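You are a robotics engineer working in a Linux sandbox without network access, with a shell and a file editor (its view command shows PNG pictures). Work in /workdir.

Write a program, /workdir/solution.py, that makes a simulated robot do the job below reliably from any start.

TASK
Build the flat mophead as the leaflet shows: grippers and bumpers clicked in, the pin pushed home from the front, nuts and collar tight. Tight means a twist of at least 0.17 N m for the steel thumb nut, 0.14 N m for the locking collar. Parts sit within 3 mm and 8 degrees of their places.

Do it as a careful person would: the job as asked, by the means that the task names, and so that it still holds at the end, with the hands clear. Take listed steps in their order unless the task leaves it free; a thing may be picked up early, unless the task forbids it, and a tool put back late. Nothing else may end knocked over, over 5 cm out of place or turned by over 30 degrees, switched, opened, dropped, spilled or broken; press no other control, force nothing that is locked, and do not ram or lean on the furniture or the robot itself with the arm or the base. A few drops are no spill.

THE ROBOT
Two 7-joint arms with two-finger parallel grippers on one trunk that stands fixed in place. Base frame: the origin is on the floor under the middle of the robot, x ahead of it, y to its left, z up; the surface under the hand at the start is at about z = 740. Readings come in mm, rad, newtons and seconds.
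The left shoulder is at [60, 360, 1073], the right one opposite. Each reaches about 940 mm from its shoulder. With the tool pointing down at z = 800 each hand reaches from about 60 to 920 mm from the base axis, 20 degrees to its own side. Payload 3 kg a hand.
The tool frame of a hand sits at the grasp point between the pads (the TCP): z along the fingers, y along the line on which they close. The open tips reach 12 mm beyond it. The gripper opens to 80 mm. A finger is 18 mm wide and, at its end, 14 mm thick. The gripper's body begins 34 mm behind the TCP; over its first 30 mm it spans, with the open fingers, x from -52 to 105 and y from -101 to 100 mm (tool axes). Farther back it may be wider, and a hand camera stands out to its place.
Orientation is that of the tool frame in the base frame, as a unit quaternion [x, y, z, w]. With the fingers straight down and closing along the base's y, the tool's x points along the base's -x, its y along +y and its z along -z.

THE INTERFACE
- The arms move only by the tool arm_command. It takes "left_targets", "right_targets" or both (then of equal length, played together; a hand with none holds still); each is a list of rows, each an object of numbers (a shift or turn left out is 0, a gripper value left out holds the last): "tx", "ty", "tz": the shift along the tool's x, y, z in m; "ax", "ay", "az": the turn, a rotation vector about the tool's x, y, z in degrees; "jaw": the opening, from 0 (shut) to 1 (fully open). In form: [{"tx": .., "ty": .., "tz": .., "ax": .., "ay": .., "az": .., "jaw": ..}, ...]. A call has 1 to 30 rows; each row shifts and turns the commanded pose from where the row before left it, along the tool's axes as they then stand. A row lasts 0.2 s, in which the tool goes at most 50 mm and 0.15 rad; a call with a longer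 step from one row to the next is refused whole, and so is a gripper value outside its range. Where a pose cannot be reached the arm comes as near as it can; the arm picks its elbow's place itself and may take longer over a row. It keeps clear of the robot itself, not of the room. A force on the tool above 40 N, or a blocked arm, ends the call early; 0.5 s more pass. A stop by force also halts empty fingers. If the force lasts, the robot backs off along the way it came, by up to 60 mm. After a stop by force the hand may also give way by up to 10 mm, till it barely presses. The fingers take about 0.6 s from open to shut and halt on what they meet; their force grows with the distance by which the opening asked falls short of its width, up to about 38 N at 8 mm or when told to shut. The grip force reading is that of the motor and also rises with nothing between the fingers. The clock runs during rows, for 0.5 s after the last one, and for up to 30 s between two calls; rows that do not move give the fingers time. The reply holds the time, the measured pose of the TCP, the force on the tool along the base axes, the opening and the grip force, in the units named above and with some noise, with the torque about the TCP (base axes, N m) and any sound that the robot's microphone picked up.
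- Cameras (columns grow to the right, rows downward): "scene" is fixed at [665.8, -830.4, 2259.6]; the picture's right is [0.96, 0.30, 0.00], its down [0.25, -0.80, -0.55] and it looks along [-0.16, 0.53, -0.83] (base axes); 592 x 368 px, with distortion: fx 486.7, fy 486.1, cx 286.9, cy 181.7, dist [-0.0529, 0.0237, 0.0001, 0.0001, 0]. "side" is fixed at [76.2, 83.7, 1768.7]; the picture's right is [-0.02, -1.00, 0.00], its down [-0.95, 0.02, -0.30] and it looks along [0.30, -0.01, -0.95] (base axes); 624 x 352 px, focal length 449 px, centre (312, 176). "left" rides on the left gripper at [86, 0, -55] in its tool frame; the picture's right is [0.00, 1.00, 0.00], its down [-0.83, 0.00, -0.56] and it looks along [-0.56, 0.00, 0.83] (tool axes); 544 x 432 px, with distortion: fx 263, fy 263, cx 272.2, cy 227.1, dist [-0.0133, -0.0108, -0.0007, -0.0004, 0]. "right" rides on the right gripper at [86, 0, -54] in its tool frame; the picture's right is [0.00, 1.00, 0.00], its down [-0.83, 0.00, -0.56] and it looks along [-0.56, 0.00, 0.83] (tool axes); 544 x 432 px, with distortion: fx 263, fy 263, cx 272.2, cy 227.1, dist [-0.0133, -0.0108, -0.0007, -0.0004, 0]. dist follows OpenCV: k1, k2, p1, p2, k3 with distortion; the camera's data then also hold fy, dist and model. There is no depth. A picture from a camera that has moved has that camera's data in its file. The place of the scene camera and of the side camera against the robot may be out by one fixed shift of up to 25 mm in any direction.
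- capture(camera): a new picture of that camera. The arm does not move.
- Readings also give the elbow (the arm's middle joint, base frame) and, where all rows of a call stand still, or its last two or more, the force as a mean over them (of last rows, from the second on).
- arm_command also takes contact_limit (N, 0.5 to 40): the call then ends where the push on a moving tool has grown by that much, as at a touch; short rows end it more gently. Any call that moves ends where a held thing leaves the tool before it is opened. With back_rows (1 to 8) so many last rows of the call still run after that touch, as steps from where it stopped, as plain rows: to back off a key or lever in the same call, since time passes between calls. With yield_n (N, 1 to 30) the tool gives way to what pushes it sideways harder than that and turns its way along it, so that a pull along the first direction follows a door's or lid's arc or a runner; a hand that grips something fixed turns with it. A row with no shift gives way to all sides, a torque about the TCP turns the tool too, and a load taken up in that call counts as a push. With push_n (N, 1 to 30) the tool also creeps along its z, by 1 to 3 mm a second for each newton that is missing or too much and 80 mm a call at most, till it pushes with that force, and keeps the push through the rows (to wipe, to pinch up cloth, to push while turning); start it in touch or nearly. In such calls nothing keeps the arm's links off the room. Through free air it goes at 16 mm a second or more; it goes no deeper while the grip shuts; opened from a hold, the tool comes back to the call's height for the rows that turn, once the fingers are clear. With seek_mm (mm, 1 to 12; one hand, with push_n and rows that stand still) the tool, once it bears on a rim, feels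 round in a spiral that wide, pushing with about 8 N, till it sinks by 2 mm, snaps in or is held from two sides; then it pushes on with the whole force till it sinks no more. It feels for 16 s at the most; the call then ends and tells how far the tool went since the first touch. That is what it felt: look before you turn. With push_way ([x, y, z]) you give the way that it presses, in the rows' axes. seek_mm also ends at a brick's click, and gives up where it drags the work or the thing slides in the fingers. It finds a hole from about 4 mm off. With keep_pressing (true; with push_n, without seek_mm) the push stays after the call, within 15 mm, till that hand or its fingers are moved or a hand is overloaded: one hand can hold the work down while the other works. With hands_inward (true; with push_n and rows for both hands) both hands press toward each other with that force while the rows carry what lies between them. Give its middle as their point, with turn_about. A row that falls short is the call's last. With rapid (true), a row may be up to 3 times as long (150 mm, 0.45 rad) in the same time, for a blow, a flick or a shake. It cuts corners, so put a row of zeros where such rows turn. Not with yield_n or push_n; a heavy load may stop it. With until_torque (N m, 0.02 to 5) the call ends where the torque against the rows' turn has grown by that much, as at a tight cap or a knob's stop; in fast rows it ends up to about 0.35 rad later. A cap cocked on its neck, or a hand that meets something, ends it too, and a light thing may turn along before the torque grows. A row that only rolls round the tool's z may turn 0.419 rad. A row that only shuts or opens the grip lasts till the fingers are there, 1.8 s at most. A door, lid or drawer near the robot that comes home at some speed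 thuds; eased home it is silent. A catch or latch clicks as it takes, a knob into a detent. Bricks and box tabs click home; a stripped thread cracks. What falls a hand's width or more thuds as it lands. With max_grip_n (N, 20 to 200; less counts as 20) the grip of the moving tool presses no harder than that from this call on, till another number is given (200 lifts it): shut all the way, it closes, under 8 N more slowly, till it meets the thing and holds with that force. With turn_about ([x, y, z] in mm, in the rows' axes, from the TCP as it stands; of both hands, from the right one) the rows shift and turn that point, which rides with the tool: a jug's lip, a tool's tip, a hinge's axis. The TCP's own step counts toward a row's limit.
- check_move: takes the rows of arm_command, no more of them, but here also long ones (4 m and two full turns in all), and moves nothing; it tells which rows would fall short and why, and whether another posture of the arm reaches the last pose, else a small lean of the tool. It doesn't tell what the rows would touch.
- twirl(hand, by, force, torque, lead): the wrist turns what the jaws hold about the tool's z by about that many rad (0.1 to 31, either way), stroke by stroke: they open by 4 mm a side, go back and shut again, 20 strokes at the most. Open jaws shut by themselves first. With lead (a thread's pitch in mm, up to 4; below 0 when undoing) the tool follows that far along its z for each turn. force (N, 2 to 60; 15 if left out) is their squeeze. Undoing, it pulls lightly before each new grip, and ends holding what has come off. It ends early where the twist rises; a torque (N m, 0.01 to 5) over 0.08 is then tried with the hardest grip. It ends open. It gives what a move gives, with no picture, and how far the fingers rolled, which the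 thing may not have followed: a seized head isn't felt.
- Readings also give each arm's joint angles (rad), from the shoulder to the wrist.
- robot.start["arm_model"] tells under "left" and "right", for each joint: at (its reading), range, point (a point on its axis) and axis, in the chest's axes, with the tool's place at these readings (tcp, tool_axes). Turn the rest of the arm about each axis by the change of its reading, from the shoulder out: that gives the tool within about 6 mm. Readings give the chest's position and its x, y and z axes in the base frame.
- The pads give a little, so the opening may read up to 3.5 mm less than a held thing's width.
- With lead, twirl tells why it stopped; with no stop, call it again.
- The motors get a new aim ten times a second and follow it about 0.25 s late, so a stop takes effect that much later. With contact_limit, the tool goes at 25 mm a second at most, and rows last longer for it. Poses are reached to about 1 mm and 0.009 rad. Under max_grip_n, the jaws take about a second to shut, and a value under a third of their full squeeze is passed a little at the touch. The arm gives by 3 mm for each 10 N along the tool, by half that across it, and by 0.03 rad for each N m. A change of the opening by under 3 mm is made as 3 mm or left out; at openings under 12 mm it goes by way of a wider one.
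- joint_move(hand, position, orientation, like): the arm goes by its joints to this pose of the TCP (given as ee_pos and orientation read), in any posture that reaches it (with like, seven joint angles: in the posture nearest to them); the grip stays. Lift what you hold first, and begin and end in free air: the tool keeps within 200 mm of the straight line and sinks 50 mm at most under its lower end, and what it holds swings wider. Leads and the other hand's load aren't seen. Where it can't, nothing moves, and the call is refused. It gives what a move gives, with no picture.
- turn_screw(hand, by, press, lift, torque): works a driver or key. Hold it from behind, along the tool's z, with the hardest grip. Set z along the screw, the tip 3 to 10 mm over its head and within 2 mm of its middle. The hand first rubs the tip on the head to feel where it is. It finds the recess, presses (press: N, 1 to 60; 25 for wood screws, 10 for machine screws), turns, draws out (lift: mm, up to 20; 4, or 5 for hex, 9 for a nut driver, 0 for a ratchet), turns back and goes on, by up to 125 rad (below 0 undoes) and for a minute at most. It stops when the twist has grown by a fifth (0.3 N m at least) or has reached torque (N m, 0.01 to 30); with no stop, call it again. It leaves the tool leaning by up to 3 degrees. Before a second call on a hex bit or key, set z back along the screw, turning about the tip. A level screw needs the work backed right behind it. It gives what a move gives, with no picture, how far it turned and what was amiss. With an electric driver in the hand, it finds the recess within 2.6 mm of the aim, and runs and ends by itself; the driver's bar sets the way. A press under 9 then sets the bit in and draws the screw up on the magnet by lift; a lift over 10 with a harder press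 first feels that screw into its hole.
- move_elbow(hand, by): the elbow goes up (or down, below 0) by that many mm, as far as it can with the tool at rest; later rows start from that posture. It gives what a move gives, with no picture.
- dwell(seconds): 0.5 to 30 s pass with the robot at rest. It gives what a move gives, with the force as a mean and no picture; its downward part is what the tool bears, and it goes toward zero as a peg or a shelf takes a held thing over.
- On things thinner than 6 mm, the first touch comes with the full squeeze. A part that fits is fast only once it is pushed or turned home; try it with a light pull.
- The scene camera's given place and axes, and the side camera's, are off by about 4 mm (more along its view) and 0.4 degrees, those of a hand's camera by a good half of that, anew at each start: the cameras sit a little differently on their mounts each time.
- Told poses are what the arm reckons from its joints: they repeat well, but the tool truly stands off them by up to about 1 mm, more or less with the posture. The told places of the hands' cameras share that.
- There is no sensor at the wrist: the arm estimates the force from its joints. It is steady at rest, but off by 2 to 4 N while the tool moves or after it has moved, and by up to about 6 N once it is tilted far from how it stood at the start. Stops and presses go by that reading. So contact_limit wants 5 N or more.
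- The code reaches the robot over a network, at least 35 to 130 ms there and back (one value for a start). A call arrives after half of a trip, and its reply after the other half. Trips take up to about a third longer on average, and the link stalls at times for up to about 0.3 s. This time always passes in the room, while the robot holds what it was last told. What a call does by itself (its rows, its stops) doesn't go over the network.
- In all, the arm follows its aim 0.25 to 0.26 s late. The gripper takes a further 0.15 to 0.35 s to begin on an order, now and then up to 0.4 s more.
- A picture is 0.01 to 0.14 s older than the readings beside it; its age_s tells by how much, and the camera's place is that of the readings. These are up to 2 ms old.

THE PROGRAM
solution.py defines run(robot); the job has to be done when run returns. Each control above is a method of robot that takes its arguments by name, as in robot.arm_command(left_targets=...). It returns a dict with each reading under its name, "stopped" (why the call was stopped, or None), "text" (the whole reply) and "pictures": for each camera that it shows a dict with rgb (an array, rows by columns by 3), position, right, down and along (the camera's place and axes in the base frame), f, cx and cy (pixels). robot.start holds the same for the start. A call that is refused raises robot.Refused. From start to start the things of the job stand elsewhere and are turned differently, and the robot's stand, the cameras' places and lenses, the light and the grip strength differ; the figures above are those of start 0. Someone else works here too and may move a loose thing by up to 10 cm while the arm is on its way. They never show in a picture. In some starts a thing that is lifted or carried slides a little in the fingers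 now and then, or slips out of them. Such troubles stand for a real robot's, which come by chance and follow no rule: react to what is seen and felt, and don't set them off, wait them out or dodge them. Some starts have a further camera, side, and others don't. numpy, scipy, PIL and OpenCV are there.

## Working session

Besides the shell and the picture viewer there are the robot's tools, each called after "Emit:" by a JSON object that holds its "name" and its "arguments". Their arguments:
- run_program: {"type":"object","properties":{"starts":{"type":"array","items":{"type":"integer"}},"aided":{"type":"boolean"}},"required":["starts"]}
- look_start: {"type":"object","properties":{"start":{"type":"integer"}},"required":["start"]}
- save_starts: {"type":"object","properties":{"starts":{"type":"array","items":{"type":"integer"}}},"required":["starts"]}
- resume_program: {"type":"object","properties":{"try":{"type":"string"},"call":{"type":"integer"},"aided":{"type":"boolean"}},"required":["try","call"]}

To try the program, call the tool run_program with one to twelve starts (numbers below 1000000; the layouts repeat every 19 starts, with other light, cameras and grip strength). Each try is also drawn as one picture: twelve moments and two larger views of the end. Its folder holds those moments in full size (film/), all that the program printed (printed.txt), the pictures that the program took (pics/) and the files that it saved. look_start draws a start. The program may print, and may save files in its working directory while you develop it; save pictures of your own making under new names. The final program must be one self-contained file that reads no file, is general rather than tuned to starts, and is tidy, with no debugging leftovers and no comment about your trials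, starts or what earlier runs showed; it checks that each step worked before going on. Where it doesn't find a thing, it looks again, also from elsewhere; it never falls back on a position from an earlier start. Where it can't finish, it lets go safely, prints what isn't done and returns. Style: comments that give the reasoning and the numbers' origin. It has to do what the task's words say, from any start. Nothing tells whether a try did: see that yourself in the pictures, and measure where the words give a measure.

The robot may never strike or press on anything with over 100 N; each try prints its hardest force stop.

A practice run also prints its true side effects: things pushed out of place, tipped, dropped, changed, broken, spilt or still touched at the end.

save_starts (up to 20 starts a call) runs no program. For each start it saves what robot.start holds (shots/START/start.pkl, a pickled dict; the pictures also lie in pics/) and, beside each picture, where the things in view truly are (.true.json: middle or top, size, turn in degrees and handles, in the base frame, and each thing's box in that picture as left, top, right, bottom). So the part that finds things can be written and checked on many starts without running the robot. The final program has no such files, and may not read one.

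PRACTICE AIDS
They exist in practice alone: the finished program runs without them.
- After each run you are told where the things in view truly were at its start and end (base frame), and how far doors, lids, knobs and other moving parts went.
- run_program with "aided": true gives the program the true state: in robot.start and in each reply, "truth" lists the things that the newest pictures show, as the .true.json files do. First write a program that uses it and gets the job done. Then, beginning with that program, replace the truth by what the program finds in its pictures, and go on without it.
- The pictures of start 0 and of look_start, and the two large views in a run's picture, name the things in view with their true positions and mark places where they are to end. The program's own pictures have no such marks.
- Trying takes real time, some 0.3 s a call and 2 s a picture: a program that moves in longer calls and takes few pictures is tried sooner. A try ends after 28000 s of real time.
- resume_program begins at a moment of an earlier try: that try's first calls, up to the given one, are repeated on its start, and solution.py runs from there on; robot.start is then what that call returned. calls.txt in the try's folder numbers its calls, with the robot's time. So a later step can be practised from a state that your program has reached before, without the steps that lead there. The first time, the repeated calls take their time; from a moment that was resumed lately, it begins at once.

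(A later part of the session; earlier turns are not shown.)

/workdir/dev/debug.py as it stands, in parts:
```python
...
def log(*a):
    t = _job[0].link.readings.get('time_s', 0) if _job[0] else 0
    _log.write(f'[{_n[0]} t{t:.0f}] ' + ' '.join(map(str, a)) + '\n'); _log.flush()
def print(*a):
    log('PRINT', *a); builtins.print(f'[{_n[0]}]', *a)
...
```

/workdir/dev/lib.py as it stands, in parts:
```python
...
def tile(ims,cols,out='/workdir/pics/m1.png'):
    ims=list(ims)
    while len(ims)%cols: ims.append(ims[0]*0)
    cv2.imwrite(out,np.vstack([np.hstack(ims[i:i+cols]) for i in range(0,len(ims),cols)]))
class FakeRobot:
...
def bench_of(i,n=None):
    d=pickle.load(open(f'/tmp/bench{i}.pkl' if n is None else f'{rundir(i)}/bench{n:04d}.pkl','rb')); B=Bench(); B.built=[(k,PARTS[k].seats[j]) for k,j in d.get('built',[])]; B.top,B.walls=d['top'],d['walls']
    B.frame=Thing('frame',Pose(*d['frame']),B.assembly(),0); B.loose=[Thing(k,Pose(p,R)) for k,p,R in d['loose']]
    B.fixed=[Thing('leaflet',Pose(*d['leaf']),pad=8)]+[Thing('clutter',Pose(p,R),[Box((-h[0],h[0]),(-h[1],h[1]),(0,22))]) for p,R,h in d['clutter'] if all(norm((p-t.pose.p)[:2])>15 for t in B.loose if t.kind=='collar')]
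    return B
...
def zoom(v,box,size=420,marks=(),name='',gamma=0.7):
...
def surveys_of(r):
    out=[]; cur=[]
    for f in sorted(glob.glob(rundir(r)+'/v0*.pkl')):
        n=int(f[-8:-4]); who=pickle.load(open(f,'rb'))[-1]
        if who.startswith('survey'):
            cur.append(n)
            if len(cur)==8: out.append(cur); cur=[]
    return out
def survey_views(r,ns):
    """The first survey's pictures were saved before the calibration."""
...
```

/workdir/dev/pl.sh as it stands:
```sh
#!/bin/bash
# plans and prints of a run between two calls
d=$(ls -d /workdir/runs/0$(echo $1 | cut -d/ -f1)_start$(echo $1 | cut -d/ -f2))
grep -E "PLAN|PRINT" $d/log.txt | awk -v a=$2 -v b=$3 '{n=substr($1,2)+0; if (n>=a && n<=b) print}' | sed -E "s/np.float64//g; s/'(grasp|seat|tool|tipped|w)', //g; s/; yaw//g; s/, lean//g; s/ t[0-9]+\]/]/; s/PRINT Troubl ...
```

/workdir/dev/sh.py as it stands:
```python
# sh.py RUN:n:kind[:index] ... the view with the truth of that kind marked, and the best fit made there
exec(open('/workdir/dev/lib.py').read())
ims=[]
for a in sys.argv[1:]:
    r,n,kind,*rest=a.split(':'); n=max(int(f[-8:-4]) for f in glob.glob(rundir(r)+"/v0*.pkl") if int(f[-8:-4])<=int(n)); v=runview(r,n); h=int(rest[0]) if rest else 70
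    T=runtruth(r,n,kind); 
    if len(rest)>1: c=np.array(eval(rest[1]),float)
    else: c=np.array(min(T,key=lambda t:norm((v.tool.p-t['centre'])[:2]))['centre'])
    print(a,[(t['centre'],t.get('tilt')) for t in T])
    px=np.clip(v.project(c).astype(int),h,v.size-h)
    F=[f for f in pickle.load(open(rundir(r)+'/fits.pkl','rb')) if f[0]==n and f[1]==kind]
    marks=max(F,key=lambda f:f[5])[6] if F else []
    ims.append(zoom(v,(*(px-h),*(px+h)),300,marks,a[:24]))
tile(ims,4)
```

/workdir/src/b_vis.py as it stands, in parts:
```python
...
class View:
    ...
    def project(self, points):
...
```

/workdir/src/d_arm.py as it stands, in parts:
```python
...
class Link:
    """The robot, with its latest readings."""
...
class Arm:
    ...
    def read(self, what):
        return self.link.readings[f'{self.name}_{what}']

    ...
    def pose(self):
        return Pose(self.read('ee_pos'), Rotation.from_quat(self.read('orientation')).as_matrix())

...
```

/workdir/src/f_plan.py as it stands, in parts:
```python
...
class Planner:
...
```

View /workdir/pics/m1.png

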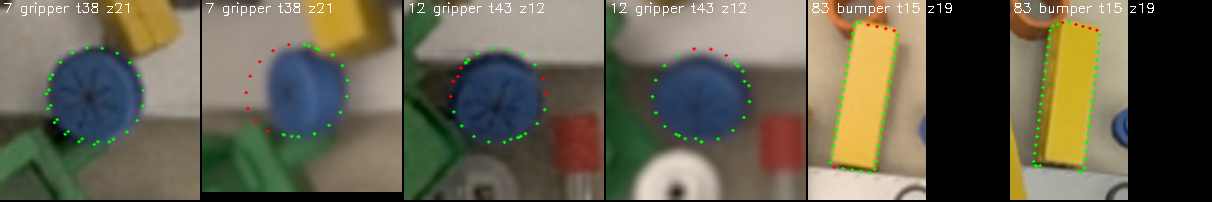

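```bash
cd /workdir; export OMP_NUM_THREADS=1; python3 dev/sh.py 47/27:416:clamp 47/27:485:clamp:90 47/24:245:fork:100 47/24:431:nut:90:563,-87,752 47/26:486:nut 47/21:662:socket:130 47/22:480:nut:60:526,-232,747 47/23:630:socket:90:786,121,756 2>&1 | cut -c1-150
```

```text
47/27:416:clamp [([533.0, 105.0, 748.0], 0), ([612.0, 105.0, 766.0], 0)]
47/27:485:clamp:90 [([622.0, 5.0, 830.0], 15), ([614.0, 105.0, 766.0], 0)]
47/24:245:fork:100 [([699.0, 215.0, 755.0], 90)]
47/24:431:nut:90:563,-87,752 [([545.0, -191.0, 747.0], 0), ([588.0, -33.0, 757.0], 0)]
47/26:486:nut [([868.0, -273.0, 753.0], 90), ([641.0, 100.0, 781.0], 0)]
47/21:662:socket:130 [([526.0, -154.0, 788.0], 14)]
47/22:480:nut:60:526,-232,747 [([512.0, -60.0, 781.0], 0), ([526.0, -232.0, 747.0], 0)]
47/23:630:socket:90:786,121,756 [([786.0, 121.0, 756.0], 90)]
```

View /workdir/pics/m1.png

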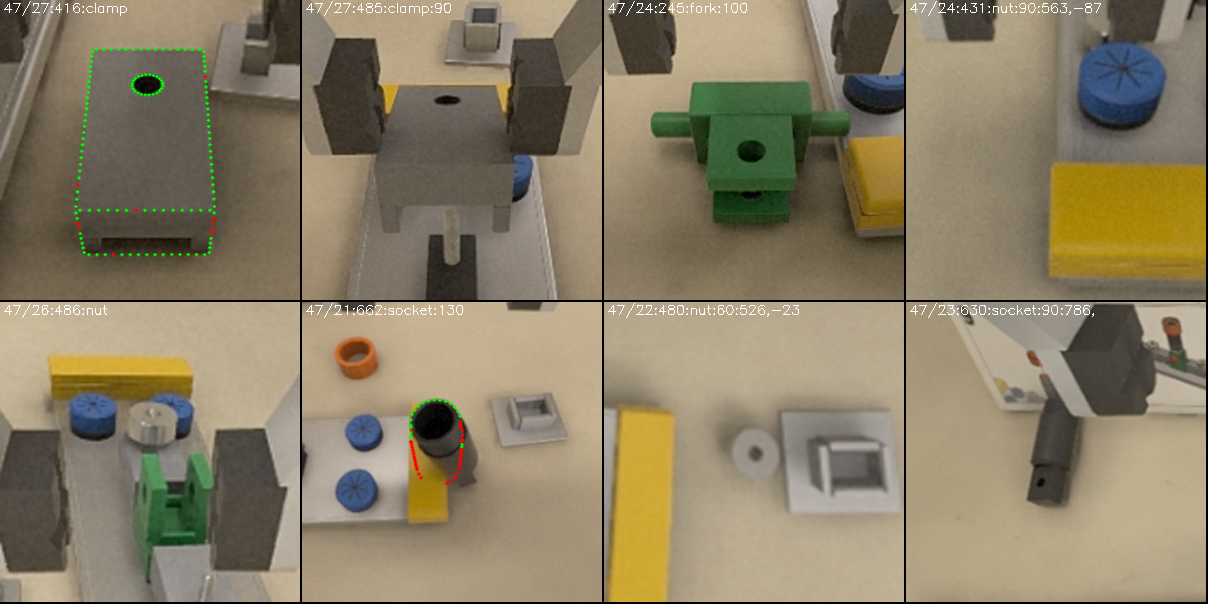

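```bash
cd /workdir; export OMP_NUM_THREADS=1; dev/pl.sh 47/23 495 640 150; grep SURVEY runs/047_start23/log.txt | tail -5 | sed -E "s/\('(gripper|bumper|fork|collar|pin)', \([^)]*\)\),? ?//g; s/np.float64//g; s/array//g" | cut -c1-330; dev/pl.sh 47/26 372 582 150;  dev/pl.sh 47/21 322 400 150; python3 dev/lg.py 47/21 360 373 '.' 150;  python3 - <<'E'
import glob,re
# best near-view share of each tipped plan, and what came next
for d in sorted(glob.glob('runs/047_*')):
    L=open(d+'/log.txt').read().split('\n'); out=[]
    for i,l in enumerate(L):
        if ' PLAN ' in l and "'tipped', True" in l:
            kind=re.search(r"\('(\w+)'",l)[1]; sh={}; end=''
            for m in L[i+1:]:
                if 'FIT refit' in m: n=m.split()[0]; sh[n]=max(sh.get(n,0),float(re.search(r'share ([\d.]+)',m)[1]))
                if ' PLAN ' in m: end='replan'; break
                if 'Trouble' in m: end=m.split(': ')[-1][:22]; break
                if 'grip<take' in m and 'FIT' not in m and 'shut' not in m: end='ok'; break
            out.append(f"{kind}{list(sh.values())}{end}")
    print(d[-2:],'; '.join(out))
E
```

```text
[495]  the socket: DROP socket.
[514] PLAN socket socket 73.4) left 688.8 -67.5 763.7 -1.0 9.2) 31.7 None None True 632.5 -66.5 754.6 -101.7 89.1))
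[529]  the socket: there is no clear way for the right hand.
[558] PLAN socket socket 68.5) left 794.7 122.7 759.6 -0.5 11.1) 31.7 None None True 737.8 123.7 753.9 178.6 89.8))
[561] PLAN socket None
[561]  the socket: the part was not found or no hand can get at it.
[581] PLAN socket socket 68.0) left 795.0 122.6 759.4 -0.5 10.5) 31.7 None None True 738.0 123.5 754.0 177.0 89.5))
[585] PLAN socket None
[585]  the socket: the part was not found or no hand can get at it.
[607] PLAN socket socket 63.2) left 793.7 123.0 759.5 -0.3 19.6) 31.7 None None True 737.7 123.5 754.5 176.9 89.4))
[611] PLAN socket None
[611]  the socket: the part was not found or no hand can get at it.
[632] PLAN socket socket 64.0) left 793.9 122.8 759.4 -0.8 19.9) 31.7 None None True 737.9 123.9 754.4 176.1 89.4))
[636] PLAN socket None
[636]  the socket: the part was not found or no hand can get at it.
[640] PRINT Not done: fitting the socket fitting the pin fitting the collar.
[640] PRINT cpu 454 pics 156
[514 t1163] SURVEY frame (601.9, 22.4, 740.0; yaw -87.9, lean 0.0) leaf (827.5, -20.0, 740.0; yaw -90.0, lean 0.0) ((402.5), (-492.5), (515.0)) {1: (540.0)} [('socket', (632.5, -66.5, 754.6; yaw -101.7, lean 89.1))] clutter [([ 618., -276.]), ([491.,  15.])]
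[558 t1263] SURVEY frame (601.6, 23.1, 740.0; yaw -87.9, lean 0.0) leaf (835.0, -17.5, 740.0; yaw -91.5, lean 0.0) ((402.5), (-492.5), (515.0)) {1: (540.0)} [('socket', (737.8, 123.7, 753.9; yaw -1.4, lean 89.8))] clutter [([ 620., -274.]), ([492.,  14.])]
[581 t1323] SURVEY frame (601.8, 22.3, 740.0; yaw -87.9, lean 0.0) leaf (835.0, -17.5, 740.0; yaw -91.5, lean 0.0) ((402.5), (-492.5), (515.0)) {1: (540.0)} [('socket', (738.0, 123.5, 754.0; yaw -3.0, lean 89.5))] clutter [([ 618., -276.]), ([492.,  15.])]
[607 t1389] SURVEY frame (601.7, 23.0, 740.0; yaw -87.9, lean 0.0) leaf (835.0, -17.5, 740.0; yaw -91.5, lean 0.0) ((402.5), (-492.5), (515.0)) {1: (540.0)} [('socket', (737.7, 123.5, 754.5; yaw -3.1, lean 89.4))] clutter [([ 620., -274.]), ([492.,  14.])]
[632 t1455] SURVEY frame (602.0, 22.5, 740.0; yaw -87.9, lean 0.0) leaf (835.0, -17.5, 740.0; yaw -91.5, lean 0.0) ((402.5), (-492.5), (515.0)) {1: (540.0)} [('socket', (737.9, 123.9, 754.4; yaw -3.9, lean 89.4))] clutter [([ 618., -276.]), ([492.,  15.])]
[372]  thumb nut 1: DROP nut.
[394] PLAN nut nut 7.1) right 643.7 -216.8 755.5 90.1 0.0) 23.8 -64.0 0.0 34.5 -0.0 0.0) 642.7 98.9 790.0 92.2 0.0) False 643.7 -216.8 740.0 90.1 0.0)
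[458] PLAN nut None
[458]  thumb nut 2: the part was not found or no hand can get at it.
[481] PLAN nut nut 82.4) right 604.2 -112.3 762.6 83.9 4.8) 13.4 None None True 611.6 -113.2 757.2 79.6 85.2))
[489]  thumb nut 2: something is in the way at the thumb nut.
[510] PLAN nut nut 77.2) left 671.3 -98.5 763.6 -89.3 16.2) 23.8 None None True 671.2 -90.1 762.3 -89.3 86.2))
[516]  thumb nut 2: the thumb nut is not where it was.
[539] PLAN nut None
[539]  thumb nut 2: the part was not found or no hand can get at it.
[555] PLAN nut nut 88.5) left 631.7 -5.3 783.5 -87.8 2.6) 13.4 None None True 625.2 -5.6 773.2 -179.3 87.4))
[559] PLAN nut None
[559]  thumb nut 2: the part was not found or no hand can get at it.
[582] PLAN nut None
[582]  thumb nut 2: the part was not found or no hand can get at it.
[582] PRINT Not done: fitting thumb nut 2 fitting the socket fitting the pin fitting the collar.
[582] PRINT cpu 292 pics 158
[322]  thumb nut 1: DROP nut.
[345] PLAN nut nut 5.1) right 492.6 -189.6 755.5 45.3 0.0) 23.8 64.0 0.0 34.5 -0.0 0.0) 546.4 -24.7 790.0 85.3 0.0) False 492.6 -189.6 740.0 45.3 0.0)
[351] PLAN nut nut 54.0) right 491.4 -186.9 754.9 75.3 0.0) 23.8 None None True 491.4 -186.9 757.9 75.3 0.0))
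[353] PLAN nut nut 57.2) right 493.9 -185.1 756.6 75.6 0.9) 23.8 None None True 493.1 -188.1 759.0 75.6 20.3))
[368] PRINT slide nut [ 6.89  0.07 -4.51] [-0.03 10.67  0.01]
[373]  thumb nut 1: the left hand does not pass round the thumb nut.
[399] PLAN nut nut 58.7) right 454.5 -205.2 754.6 165.0 0.0) 23.8 None None True 454.5 -205.2 753.6 165.0 0.0))
360 shut R 1 (493.1 -186.3 758.1 73.8 3.9) F[ 2. 0.1 -1.4] w23.4
361 FIT measure_grip nut (492.1 -187.9 759.6 73.2 19.7) 0.46 n 88 d [ 0.12 0.61 1.7 2.34 2.67 -0.13]
361 FIT measure_grip nut (492.2 -189.5 761.7 74.0 23.7) 0.40 n 91 d [ 0.8 -0.1 -0.73 -0.23 -1.95 -0.07]
361 FIT measure_grip nut (491.9 -188.8 759.8 73.4 19.9) 0.45 n 88 d [-1.17 -0.08 -0.43 -0.95 -0.45 0.05]
361 FIT measure_grip nut (491.7 -186.2 760.4 73.3 19.3) 0.33 n 87 d [ 0.24 0.83 -0.36 -0.23 0.36 -0.01]
361 FIT measure_grip nut (490.8 -187.7 759.4 73.2 19.3) 0.36 n 91 d [ 0.13 -0.7 0 -0.14 0.39 0 ]
361 FIT measure_grip nut (493.9 -187.5 759.5 72.5 19.8) 0.36 n 99 d [-0.77 0.39 0.55 2.14 0.79 -0.01]
361 FIT measure_grip nut (492.2 -187.6 758.9 73.3 21.6) 0.45 n 88 d [-0.06 0.03 -1.26 -0.41 -2.07 0 ]
361 FIT measure_grip nut (490.9 -189.9 762.3 72.9 21.8) 0.38 n 89 d [ 1.2 0.28 -1.31 0.66 -1.94 0.01]
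361 FIT measure_grip nut (492.0 -187.8 759.2 72.6 21.5) 0.48 n 89 d [ 0.08 0.21 0.33 -1.17 -1.26 -0.01]
361 FIT measure_grip nut (492.2 -188.4 759.4 74.3 20.6) 0.44 n 87 d [ 0.47 -0.22 0.06 -0.4 -1.67 0.01]
361 FIT measure_grip nut (492.0 -187.8 759.3 72.8 20.4) 0.44 n 88 d [ 0.01 0.16 0.28 1. -3.36 0.03]
361 FIT measure_grip nut (492.2 -187.9 759.2 73.4 22.1) 0.48 n 87 d [ 0.15 -0.03 0.43 -0.7 0.33 0.01]
361 FIT measure_grip nut (492.1 -187.9 759.2 67.3 21.4) 0.46 n 89 d [ 0.12 0.08 0.4 0.38 -1.63 0.03]
361 FIT measure_grip nut (492.2 -187.9 759.1 78.9 21.2) 0.49 n 87 d [ 0.09 0.02 0.47 -0.17 -1.62 0.01]
361 FIT measure_grip nut (491.9 -188.8 759.8 73.4 19.9) 0.45 n 88 d [-1.17 -0.08 -0.43 -0.95 -0.45 0.05]
361 FIT measure_grip nut (491.7 -186.2 760.4 73.3 19.3) 0.33 n 87 d [ 0.24 0.83 -0.36 -0.23 0.36 -0.01]
361 FIT measure_grip nut (490.8 -187.7 759.4 73.2 19.3) 0.36 n 91 d [ 0.13 -0.7 0 -0.14 0.39 0 ]
361 FIT measure_grip nut (493.9 -187.5 759.5 72.5 19.8) 0.36 n 99 d [-0.77 0.39 0.55 2.14 0.79 -0.01]
361 FIT measure_grip nut (492.2 -187.6 758.9 73.3 21.6) 0.45 n 88 d [-0.06 0.03 -1.26 -0.41 -2.07 0 ]
361 FIT measure_grip nut (490.9 -189.9 762.3 72.9 21.8) 0.38 n 89 d [ 1.2 0.28 -1.31 0.66 -1.94 0.01]
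361 FIT measure_grip nut (492.0 -187.8 759.2 72.6 21.5) 0.48 n 89 d [ 0.08 0.21 0.33 -1.17 -1.26 -0.01]
361 FIT measure_grip nut (492.2 -188.4 759.4 74.3 20.6) 0.44 n 87 d [ 0.47 -0.22 0.06 -0.4 -1.67 0.01]
361 FIT measure_grip nut (492.0 -187.8 759.3 72.8 20.4) 0.44 n 88 d [ 0.01 0.16 0.28 1. -3.36 0.03]
361 FIT measure_grip nut (492.2 -187.9 759.2 73.4 22.1) 0.48 n 87 d [ 0.15 -0.03 0.43 -0.7 0.33 0.01]
361 FIT measure_grip nut (492.1 -187.9 759.2 67.3 21.4) 0.46 n 89 d [ 0.12 0.08 0.4 0.38 -1.63 0.03]
361 FIT measure_grip nut (492.2 -187.9 759.1 78.9 21.2) 0.49 n 87 d [ 0.09 0.02 0.47 -0.17 -1.62 0.01]
361 FIT sight_load held (493.1 -185.1 757.7 73.8 4.9) 0.46 n 84 d [-0.59 0.03 0.73 -0.03 -1.77 0 ]
361 FIT sight_load held (493.1 -184.9 757.5 73.8 4.9) 0.46 n 84 d [-0.82 0.05 0.87 -0.03 -1.81 0.01]
361 FIT sight_load held (492.2 -187.8 758.6 73.8 5.5) 0.36 n 87 d [-0.04 -0.03 -1.22 -0.01 7.44 -0.01]
361 FIT sight_load held (494.1 -181.4 757.6 73.8 3.6) 0.28 n 84 d [-0.6 0.02 0.14 -0.04 3.37 0 ]
361 FIT sight_load held (492.8 -186.8 754.8 73.8 12.0) 0.44 n 88 d [ 2.14 -0.04 -0.42 0.06 -8.08 0.01]
361 FIT sight_load held (491.9 -188.1 761.3 73.8 6.2) 0.41 n 87 d [ 3.24 0 -1.01 -0.01 -1.74 0 ]
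361 FIT sight_load held (493.1 -184.9 757.5 73.8 5.0) 0.46 n 84 d [ 0.01 0.02 0 -0.01 -5.08 0 ]
361 FIT sight_load held (493.2 -184.6 757.3 73.8 5.7) 0.47 n 84 d [-0.27 0.02 0.22 -0.03 3.91 0 ]
361 FIT sight_load held (492.2 -187.8 758.6 73.8 5.5) 0.36 n 87 d [-0.04 -0.03 -1.22 -0.01 7.44 -0.01]
361 FIT sight_load held (494.1 -181.4 757.6 73.8 3.6) 0.28 n 84 d [-0.6 0.02 0.14 -0.04 3.37 0 ]
361 FIT sight_load held (492.8 -186.8 754.8 73.8 12.0) 0.44 n 88 d [ 2.14 -0.04 -0.42 0.06 -8.08 0.01]
361 FIT sight_load held (491.9 -188.1 761.3 73.8 6.2) 0.41 n 87 d [ 3.24 0 -1.01 -0.01 -1.74 0 ]
361 FIT sight_load held (493.1 -184.9 757.5 73.8 5.0) 0.46 n 84 d [ 0.01 0.02 0 -0.01 -5.08 0 ]
361 FIT sight_load held (493.2 -184.6 757.3 73.8 5.7) 0.47 n 84 d [-0.27 0.02 0.22 -0.03 3.91 0 ]
362 grip R 2 (493.2 -186.5 784.8 73.8 3.9) F[ 1.3 -0.2 -1.5] w23.4
363 hand_over L 1 (440.2 369.3 1034.8 0.0 19.9) F[-0.1 -0.9 0 ] w35.6
364 try_routes L J (535.2 112.9 980.2 81.1 89.8) F[ 3.8 -0.3 0.1] w35.6
365 try_routes R J (535.6 -98.6 1030.4 97.6 89.8) F[-1.9 3.3 -3.2] w23.3
366 try_routes R 2 {cl: 12} (535.0 -99.1 980.2 97.7 89.8) F[-0.4 2.1 -0.8] w23.3
367 hand_over R 4 (520.1 0.6 979.5 95.4 89.5) F[-0.2 2.6 -2. ] w23.3
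368 FIT sight_load held (513.7 -5.2 977.8 95.5 87.8) 0.46 n 102 d [ 6.89 0.07 -4.51 -0.03 10.67 0.01]
368 FIT sight_load held (520.8 1.4 978.9 95.2 89.1) 0.35 n 85 d [-1.18 0.01 0.88 0.02 2.19 0.01]
368 FIT sight_load held (512.3 -5.9 977.6 95.8 88.9) 0.41 n 110 d [-1.42 0.04 -0.28 -0.05 -6.6 -0.01]
368 FIT sight_load held (513.3 -5.7 977.7 95.4 87.7) 0.45 n 103 d [ 3.59 0.01 -0.35 0.01 0.56 0.01]
368 FIT sight_load held (515.2 0.0 978.1 95.5 87.1) 0.34 n 96 d [-3.16 0.06 1.4 -0.01 4.55 0.02]
368 FIT sight_load held (515.5 -6.6 978.0 95.5 87.0) 0.24 n 100 d [-1.22 0.02 1.01 0 5.27 0.01]
368 FIT sight_load held (513.3 -5.7 977.7 95.3 87.7) 0.42 n 111 d [ 0.64 0.02 -0.33 0.03 -4.44 0.01]
368 FIT sight_load held (513.2 -5.8 977.7 95.5 87.9) 0.47 n 110 d [ 0.7 0.04 -0.52 -0.01 4.8 0.01]
368 FIT sight_load held (512.3 -5.9 977.6 95.8 88.9) 0.41 n 110 d [-1.42 0.04 -0.28 -0.05 -6.6 -0.01]
368 FIT sight_load held (513.3 -5.7 977.7 95.4 87.7) 0.45 n 103 d [ 3.59 0.01 -0.35 0.01 0.56 0.01]
368 FIT sight_load held (515.2 0.0 978.1 95.5 87.1) 0.34 n 96 d [-3.16 0.06 1.4 -0.01 4.55 0.02]
368 FIT sight_load held (515.5 -6.6 978.0 95.5 87.0) 0.24 n 100 d [-1.22 0.02 1.01 0 5.27 0.01]
368 FIT sight_load held (513.3 -5.7 977.7 95.3 87.7) 0.42 n 111 d [ 0.64 0.02 -0.33 0.03 -4.44 0.01]
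368 FIT sight_load held (513.2 -5.8 977.7 95.5 87.9) 0.47 n 110 d [ 0.7 0.04 -0.52 -0.01 4.8 0.01]
368 PRINT slide nut [ 6.89 0.07 -4.51] [-0.03 10.67 0.01]
369 hand_over L 3 (510.9 52.9 976.3 92.3 88.1) F[ 4.1 -1. 2.6] w35.6
370 hand_over L 12 {cl: 8} (512.1 25.9 976.7 92.0 88.6) F[ 5.3 -1.6 1.7] w35.6 STOP10 touch
371 hand_over L 1 (511.2 26.0 977.7 91.9 88.5) F[ 3.8 -1.5 1.8] w45.6
372 hand_over L 10 (508.7 126.1 974.8 92.0 88.6) F[ 3.3 -0.6 2.4] w45.6
373 try_routes L J (439.8 370.4 1035.4 0.2 19.8) F[0.1 0.3 0.2] w45.6
373 PRINT Trouble in fitting thumb nut 1: the left hand does not pass round the thumb nut.
373 STEP fitting thumb nut 1
20 nut[0.84, 0.82]ok; nut[0.83]replan; nut[0.86, 0.78]replan; nut[0.81, 0.82]ok; nut[0.77, 0.77]ok; socket[0.95, 0.9]ok
21 nut[0.75]replan; nut[0.74, 0.53]ok; nut[0.76, 0.68]ok
22 
23 fork[0.89, 0.88]ok; socket[0.77, 0.6]ok; socket[0.69]replan; socket[0.7]replan; socket[0.64]replan; socket[0.63]replan
24 fork[0.99, 0.97]something is in the wa; fork[0.98, 0.97]ok; nut[0.68, 0.45]the jaws shut on 0.0 m; nut[0.88, 0.86]ok; socket[0.79, 0.6]replan; socket[0.74, 0.6]ok
26 bumper[1.0, 0.98]ok; nut[0.76, 0.59]something is in the wa; nut[0.51, 0.4]the thumb nut is not w; nut[0.68]replan
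27 socket[0.87, 0.83]ok
28 fork[0.87, 0.85]ok; fork[0.97, 0.95]ok; nut[0.73, 0.69]ok
```

```bash
cd /workdir; export OMP_NUM_THREADS=1; python3 dev/lg.py 47/23 560 560 '.' 150 | sort -k9 | tail -3; cat > /tmp/q.py <<'E'
exec(open('dev/lib.py').read())
B=bench_of('47/23',561); link=Link(FakeRobot(0)); arms=[Arm(link,n) for n in ('left','right')]; P=Planner(B,arms)
th=[t for t in B.loose if t.kind=='socket'][0]; print(th.pose, th.pose.R, th.cloud[:,2].min())
r='47/26'; S=surveys_of(r); ims=[]
c=np.array((868,-273,753.))
for ns in S[-2:]:
    for v in survey_views(r,ns)[4:]:
        px=np.clip(v.project(c).astype(int),50,v.size-50); ims.append(zoom(v,(*(px-50),*(px+50)),280,[([v.project(c)],[1])]))
tile(ims,4)
E
python3 /tmp/q.py
```

```text
560 take L 1 (795.2 122.9 874.6 -0.4 11.0) F[-1.9 -0.1 -0.5] w44.1
(743.6, 122.8, 739.6; yaw 23.4, lean 84.1) [[ 0.05 -0.09  0.99]
 [ 0.98  0.22 -0.03]
 [-0.21  0.97  0.1 ]] 727.4475164034781
```

View /workdir/pics/m1.png

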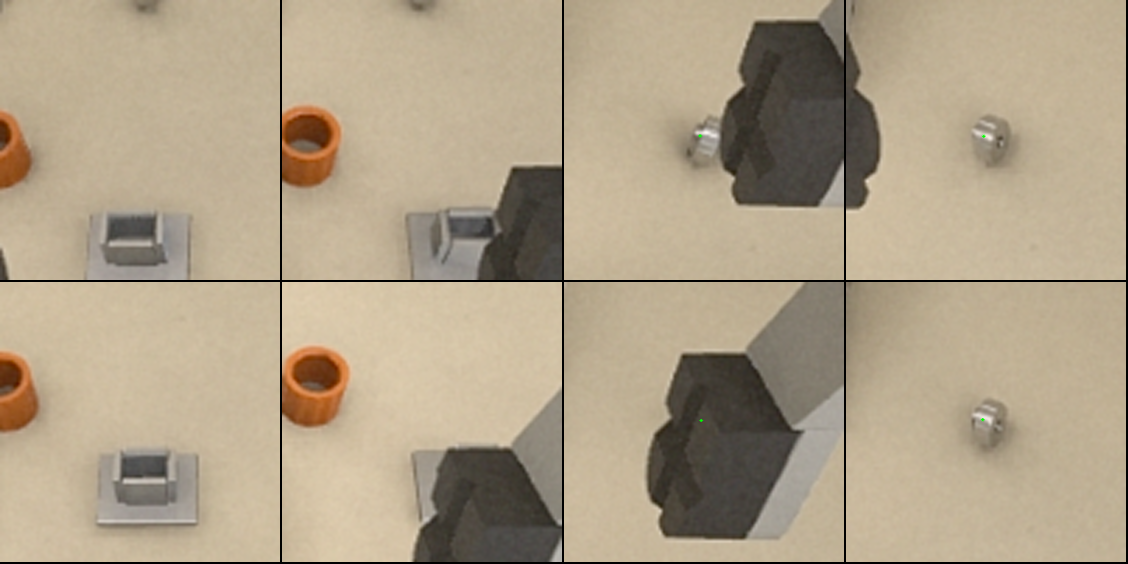

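```bash
cd /workdir && cp -r src keep/src_047 && wc -l src/*.py && ls dev && cat dev/mk.sh dev/final.sh
```

```text
   346 src/a_geo.py
   227 src/b_vis.py
   285 src/c_find.py
   211 src/d_arm.py
   225 src/e_bench.py
   319 src/f_plan.py
   568 src/g_job.py
  2181 total
ba.py
base0.py
base1.py
build.sh
cases.pkl
crop.py
debug.py
e1.py
e10.py
e11.py
e12.py
e13.py
e14.py
e15.py
e16.py
e17.py
e2.py
e3.py
e4.py
e5.py
e6.py
e7.py
e8.py
e9.py
ed.py
f8.pkl
final.sh
fix8.pkl
lg.py
lib.py
mk.sh
mkfix.py
mont.py
pl.sh
plot.py
r1.py
r10.py
r11.py
r2.py
r3.py
r4.py
r5.py
r6.py
r7.py
r8.py
r9.py
see.py
sh.py
st.py
t1.py
t2.py
t3.py
t4.py
t5.py
t6.py
t7.py
t8.py
t9.py
truth.py
u1.py
u2.py
u3.py
u4.py
u5.py
u6.py
u7.py
u8.py
vis.py
w1.py
w2.py
w3.py
w4.py
w5.py
w6.py
w7.py
w8.py
x1.py
x_drop.py
x_drop2.py
y1.py
y2.py
y3.py
y4.py
y5.py
y6.py
y7.py
y8.py
y9.py
z1.py
z2.py
z3.py
z4.py
#!/bin/bash
# development build: sources + hooks (+ extra python lines given as arguments)
cd /workdir; cat src/[a-g]_*.py dev/debug.py > solution.py; for l in "$@"; do echo "$l" >> solution.py; done; python3 -m py_compile solution.py
#!/bin/bash
cd /workdir; cat src/[a-g]_*.py > solution.py; python3 -m py_compile solution.py
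```

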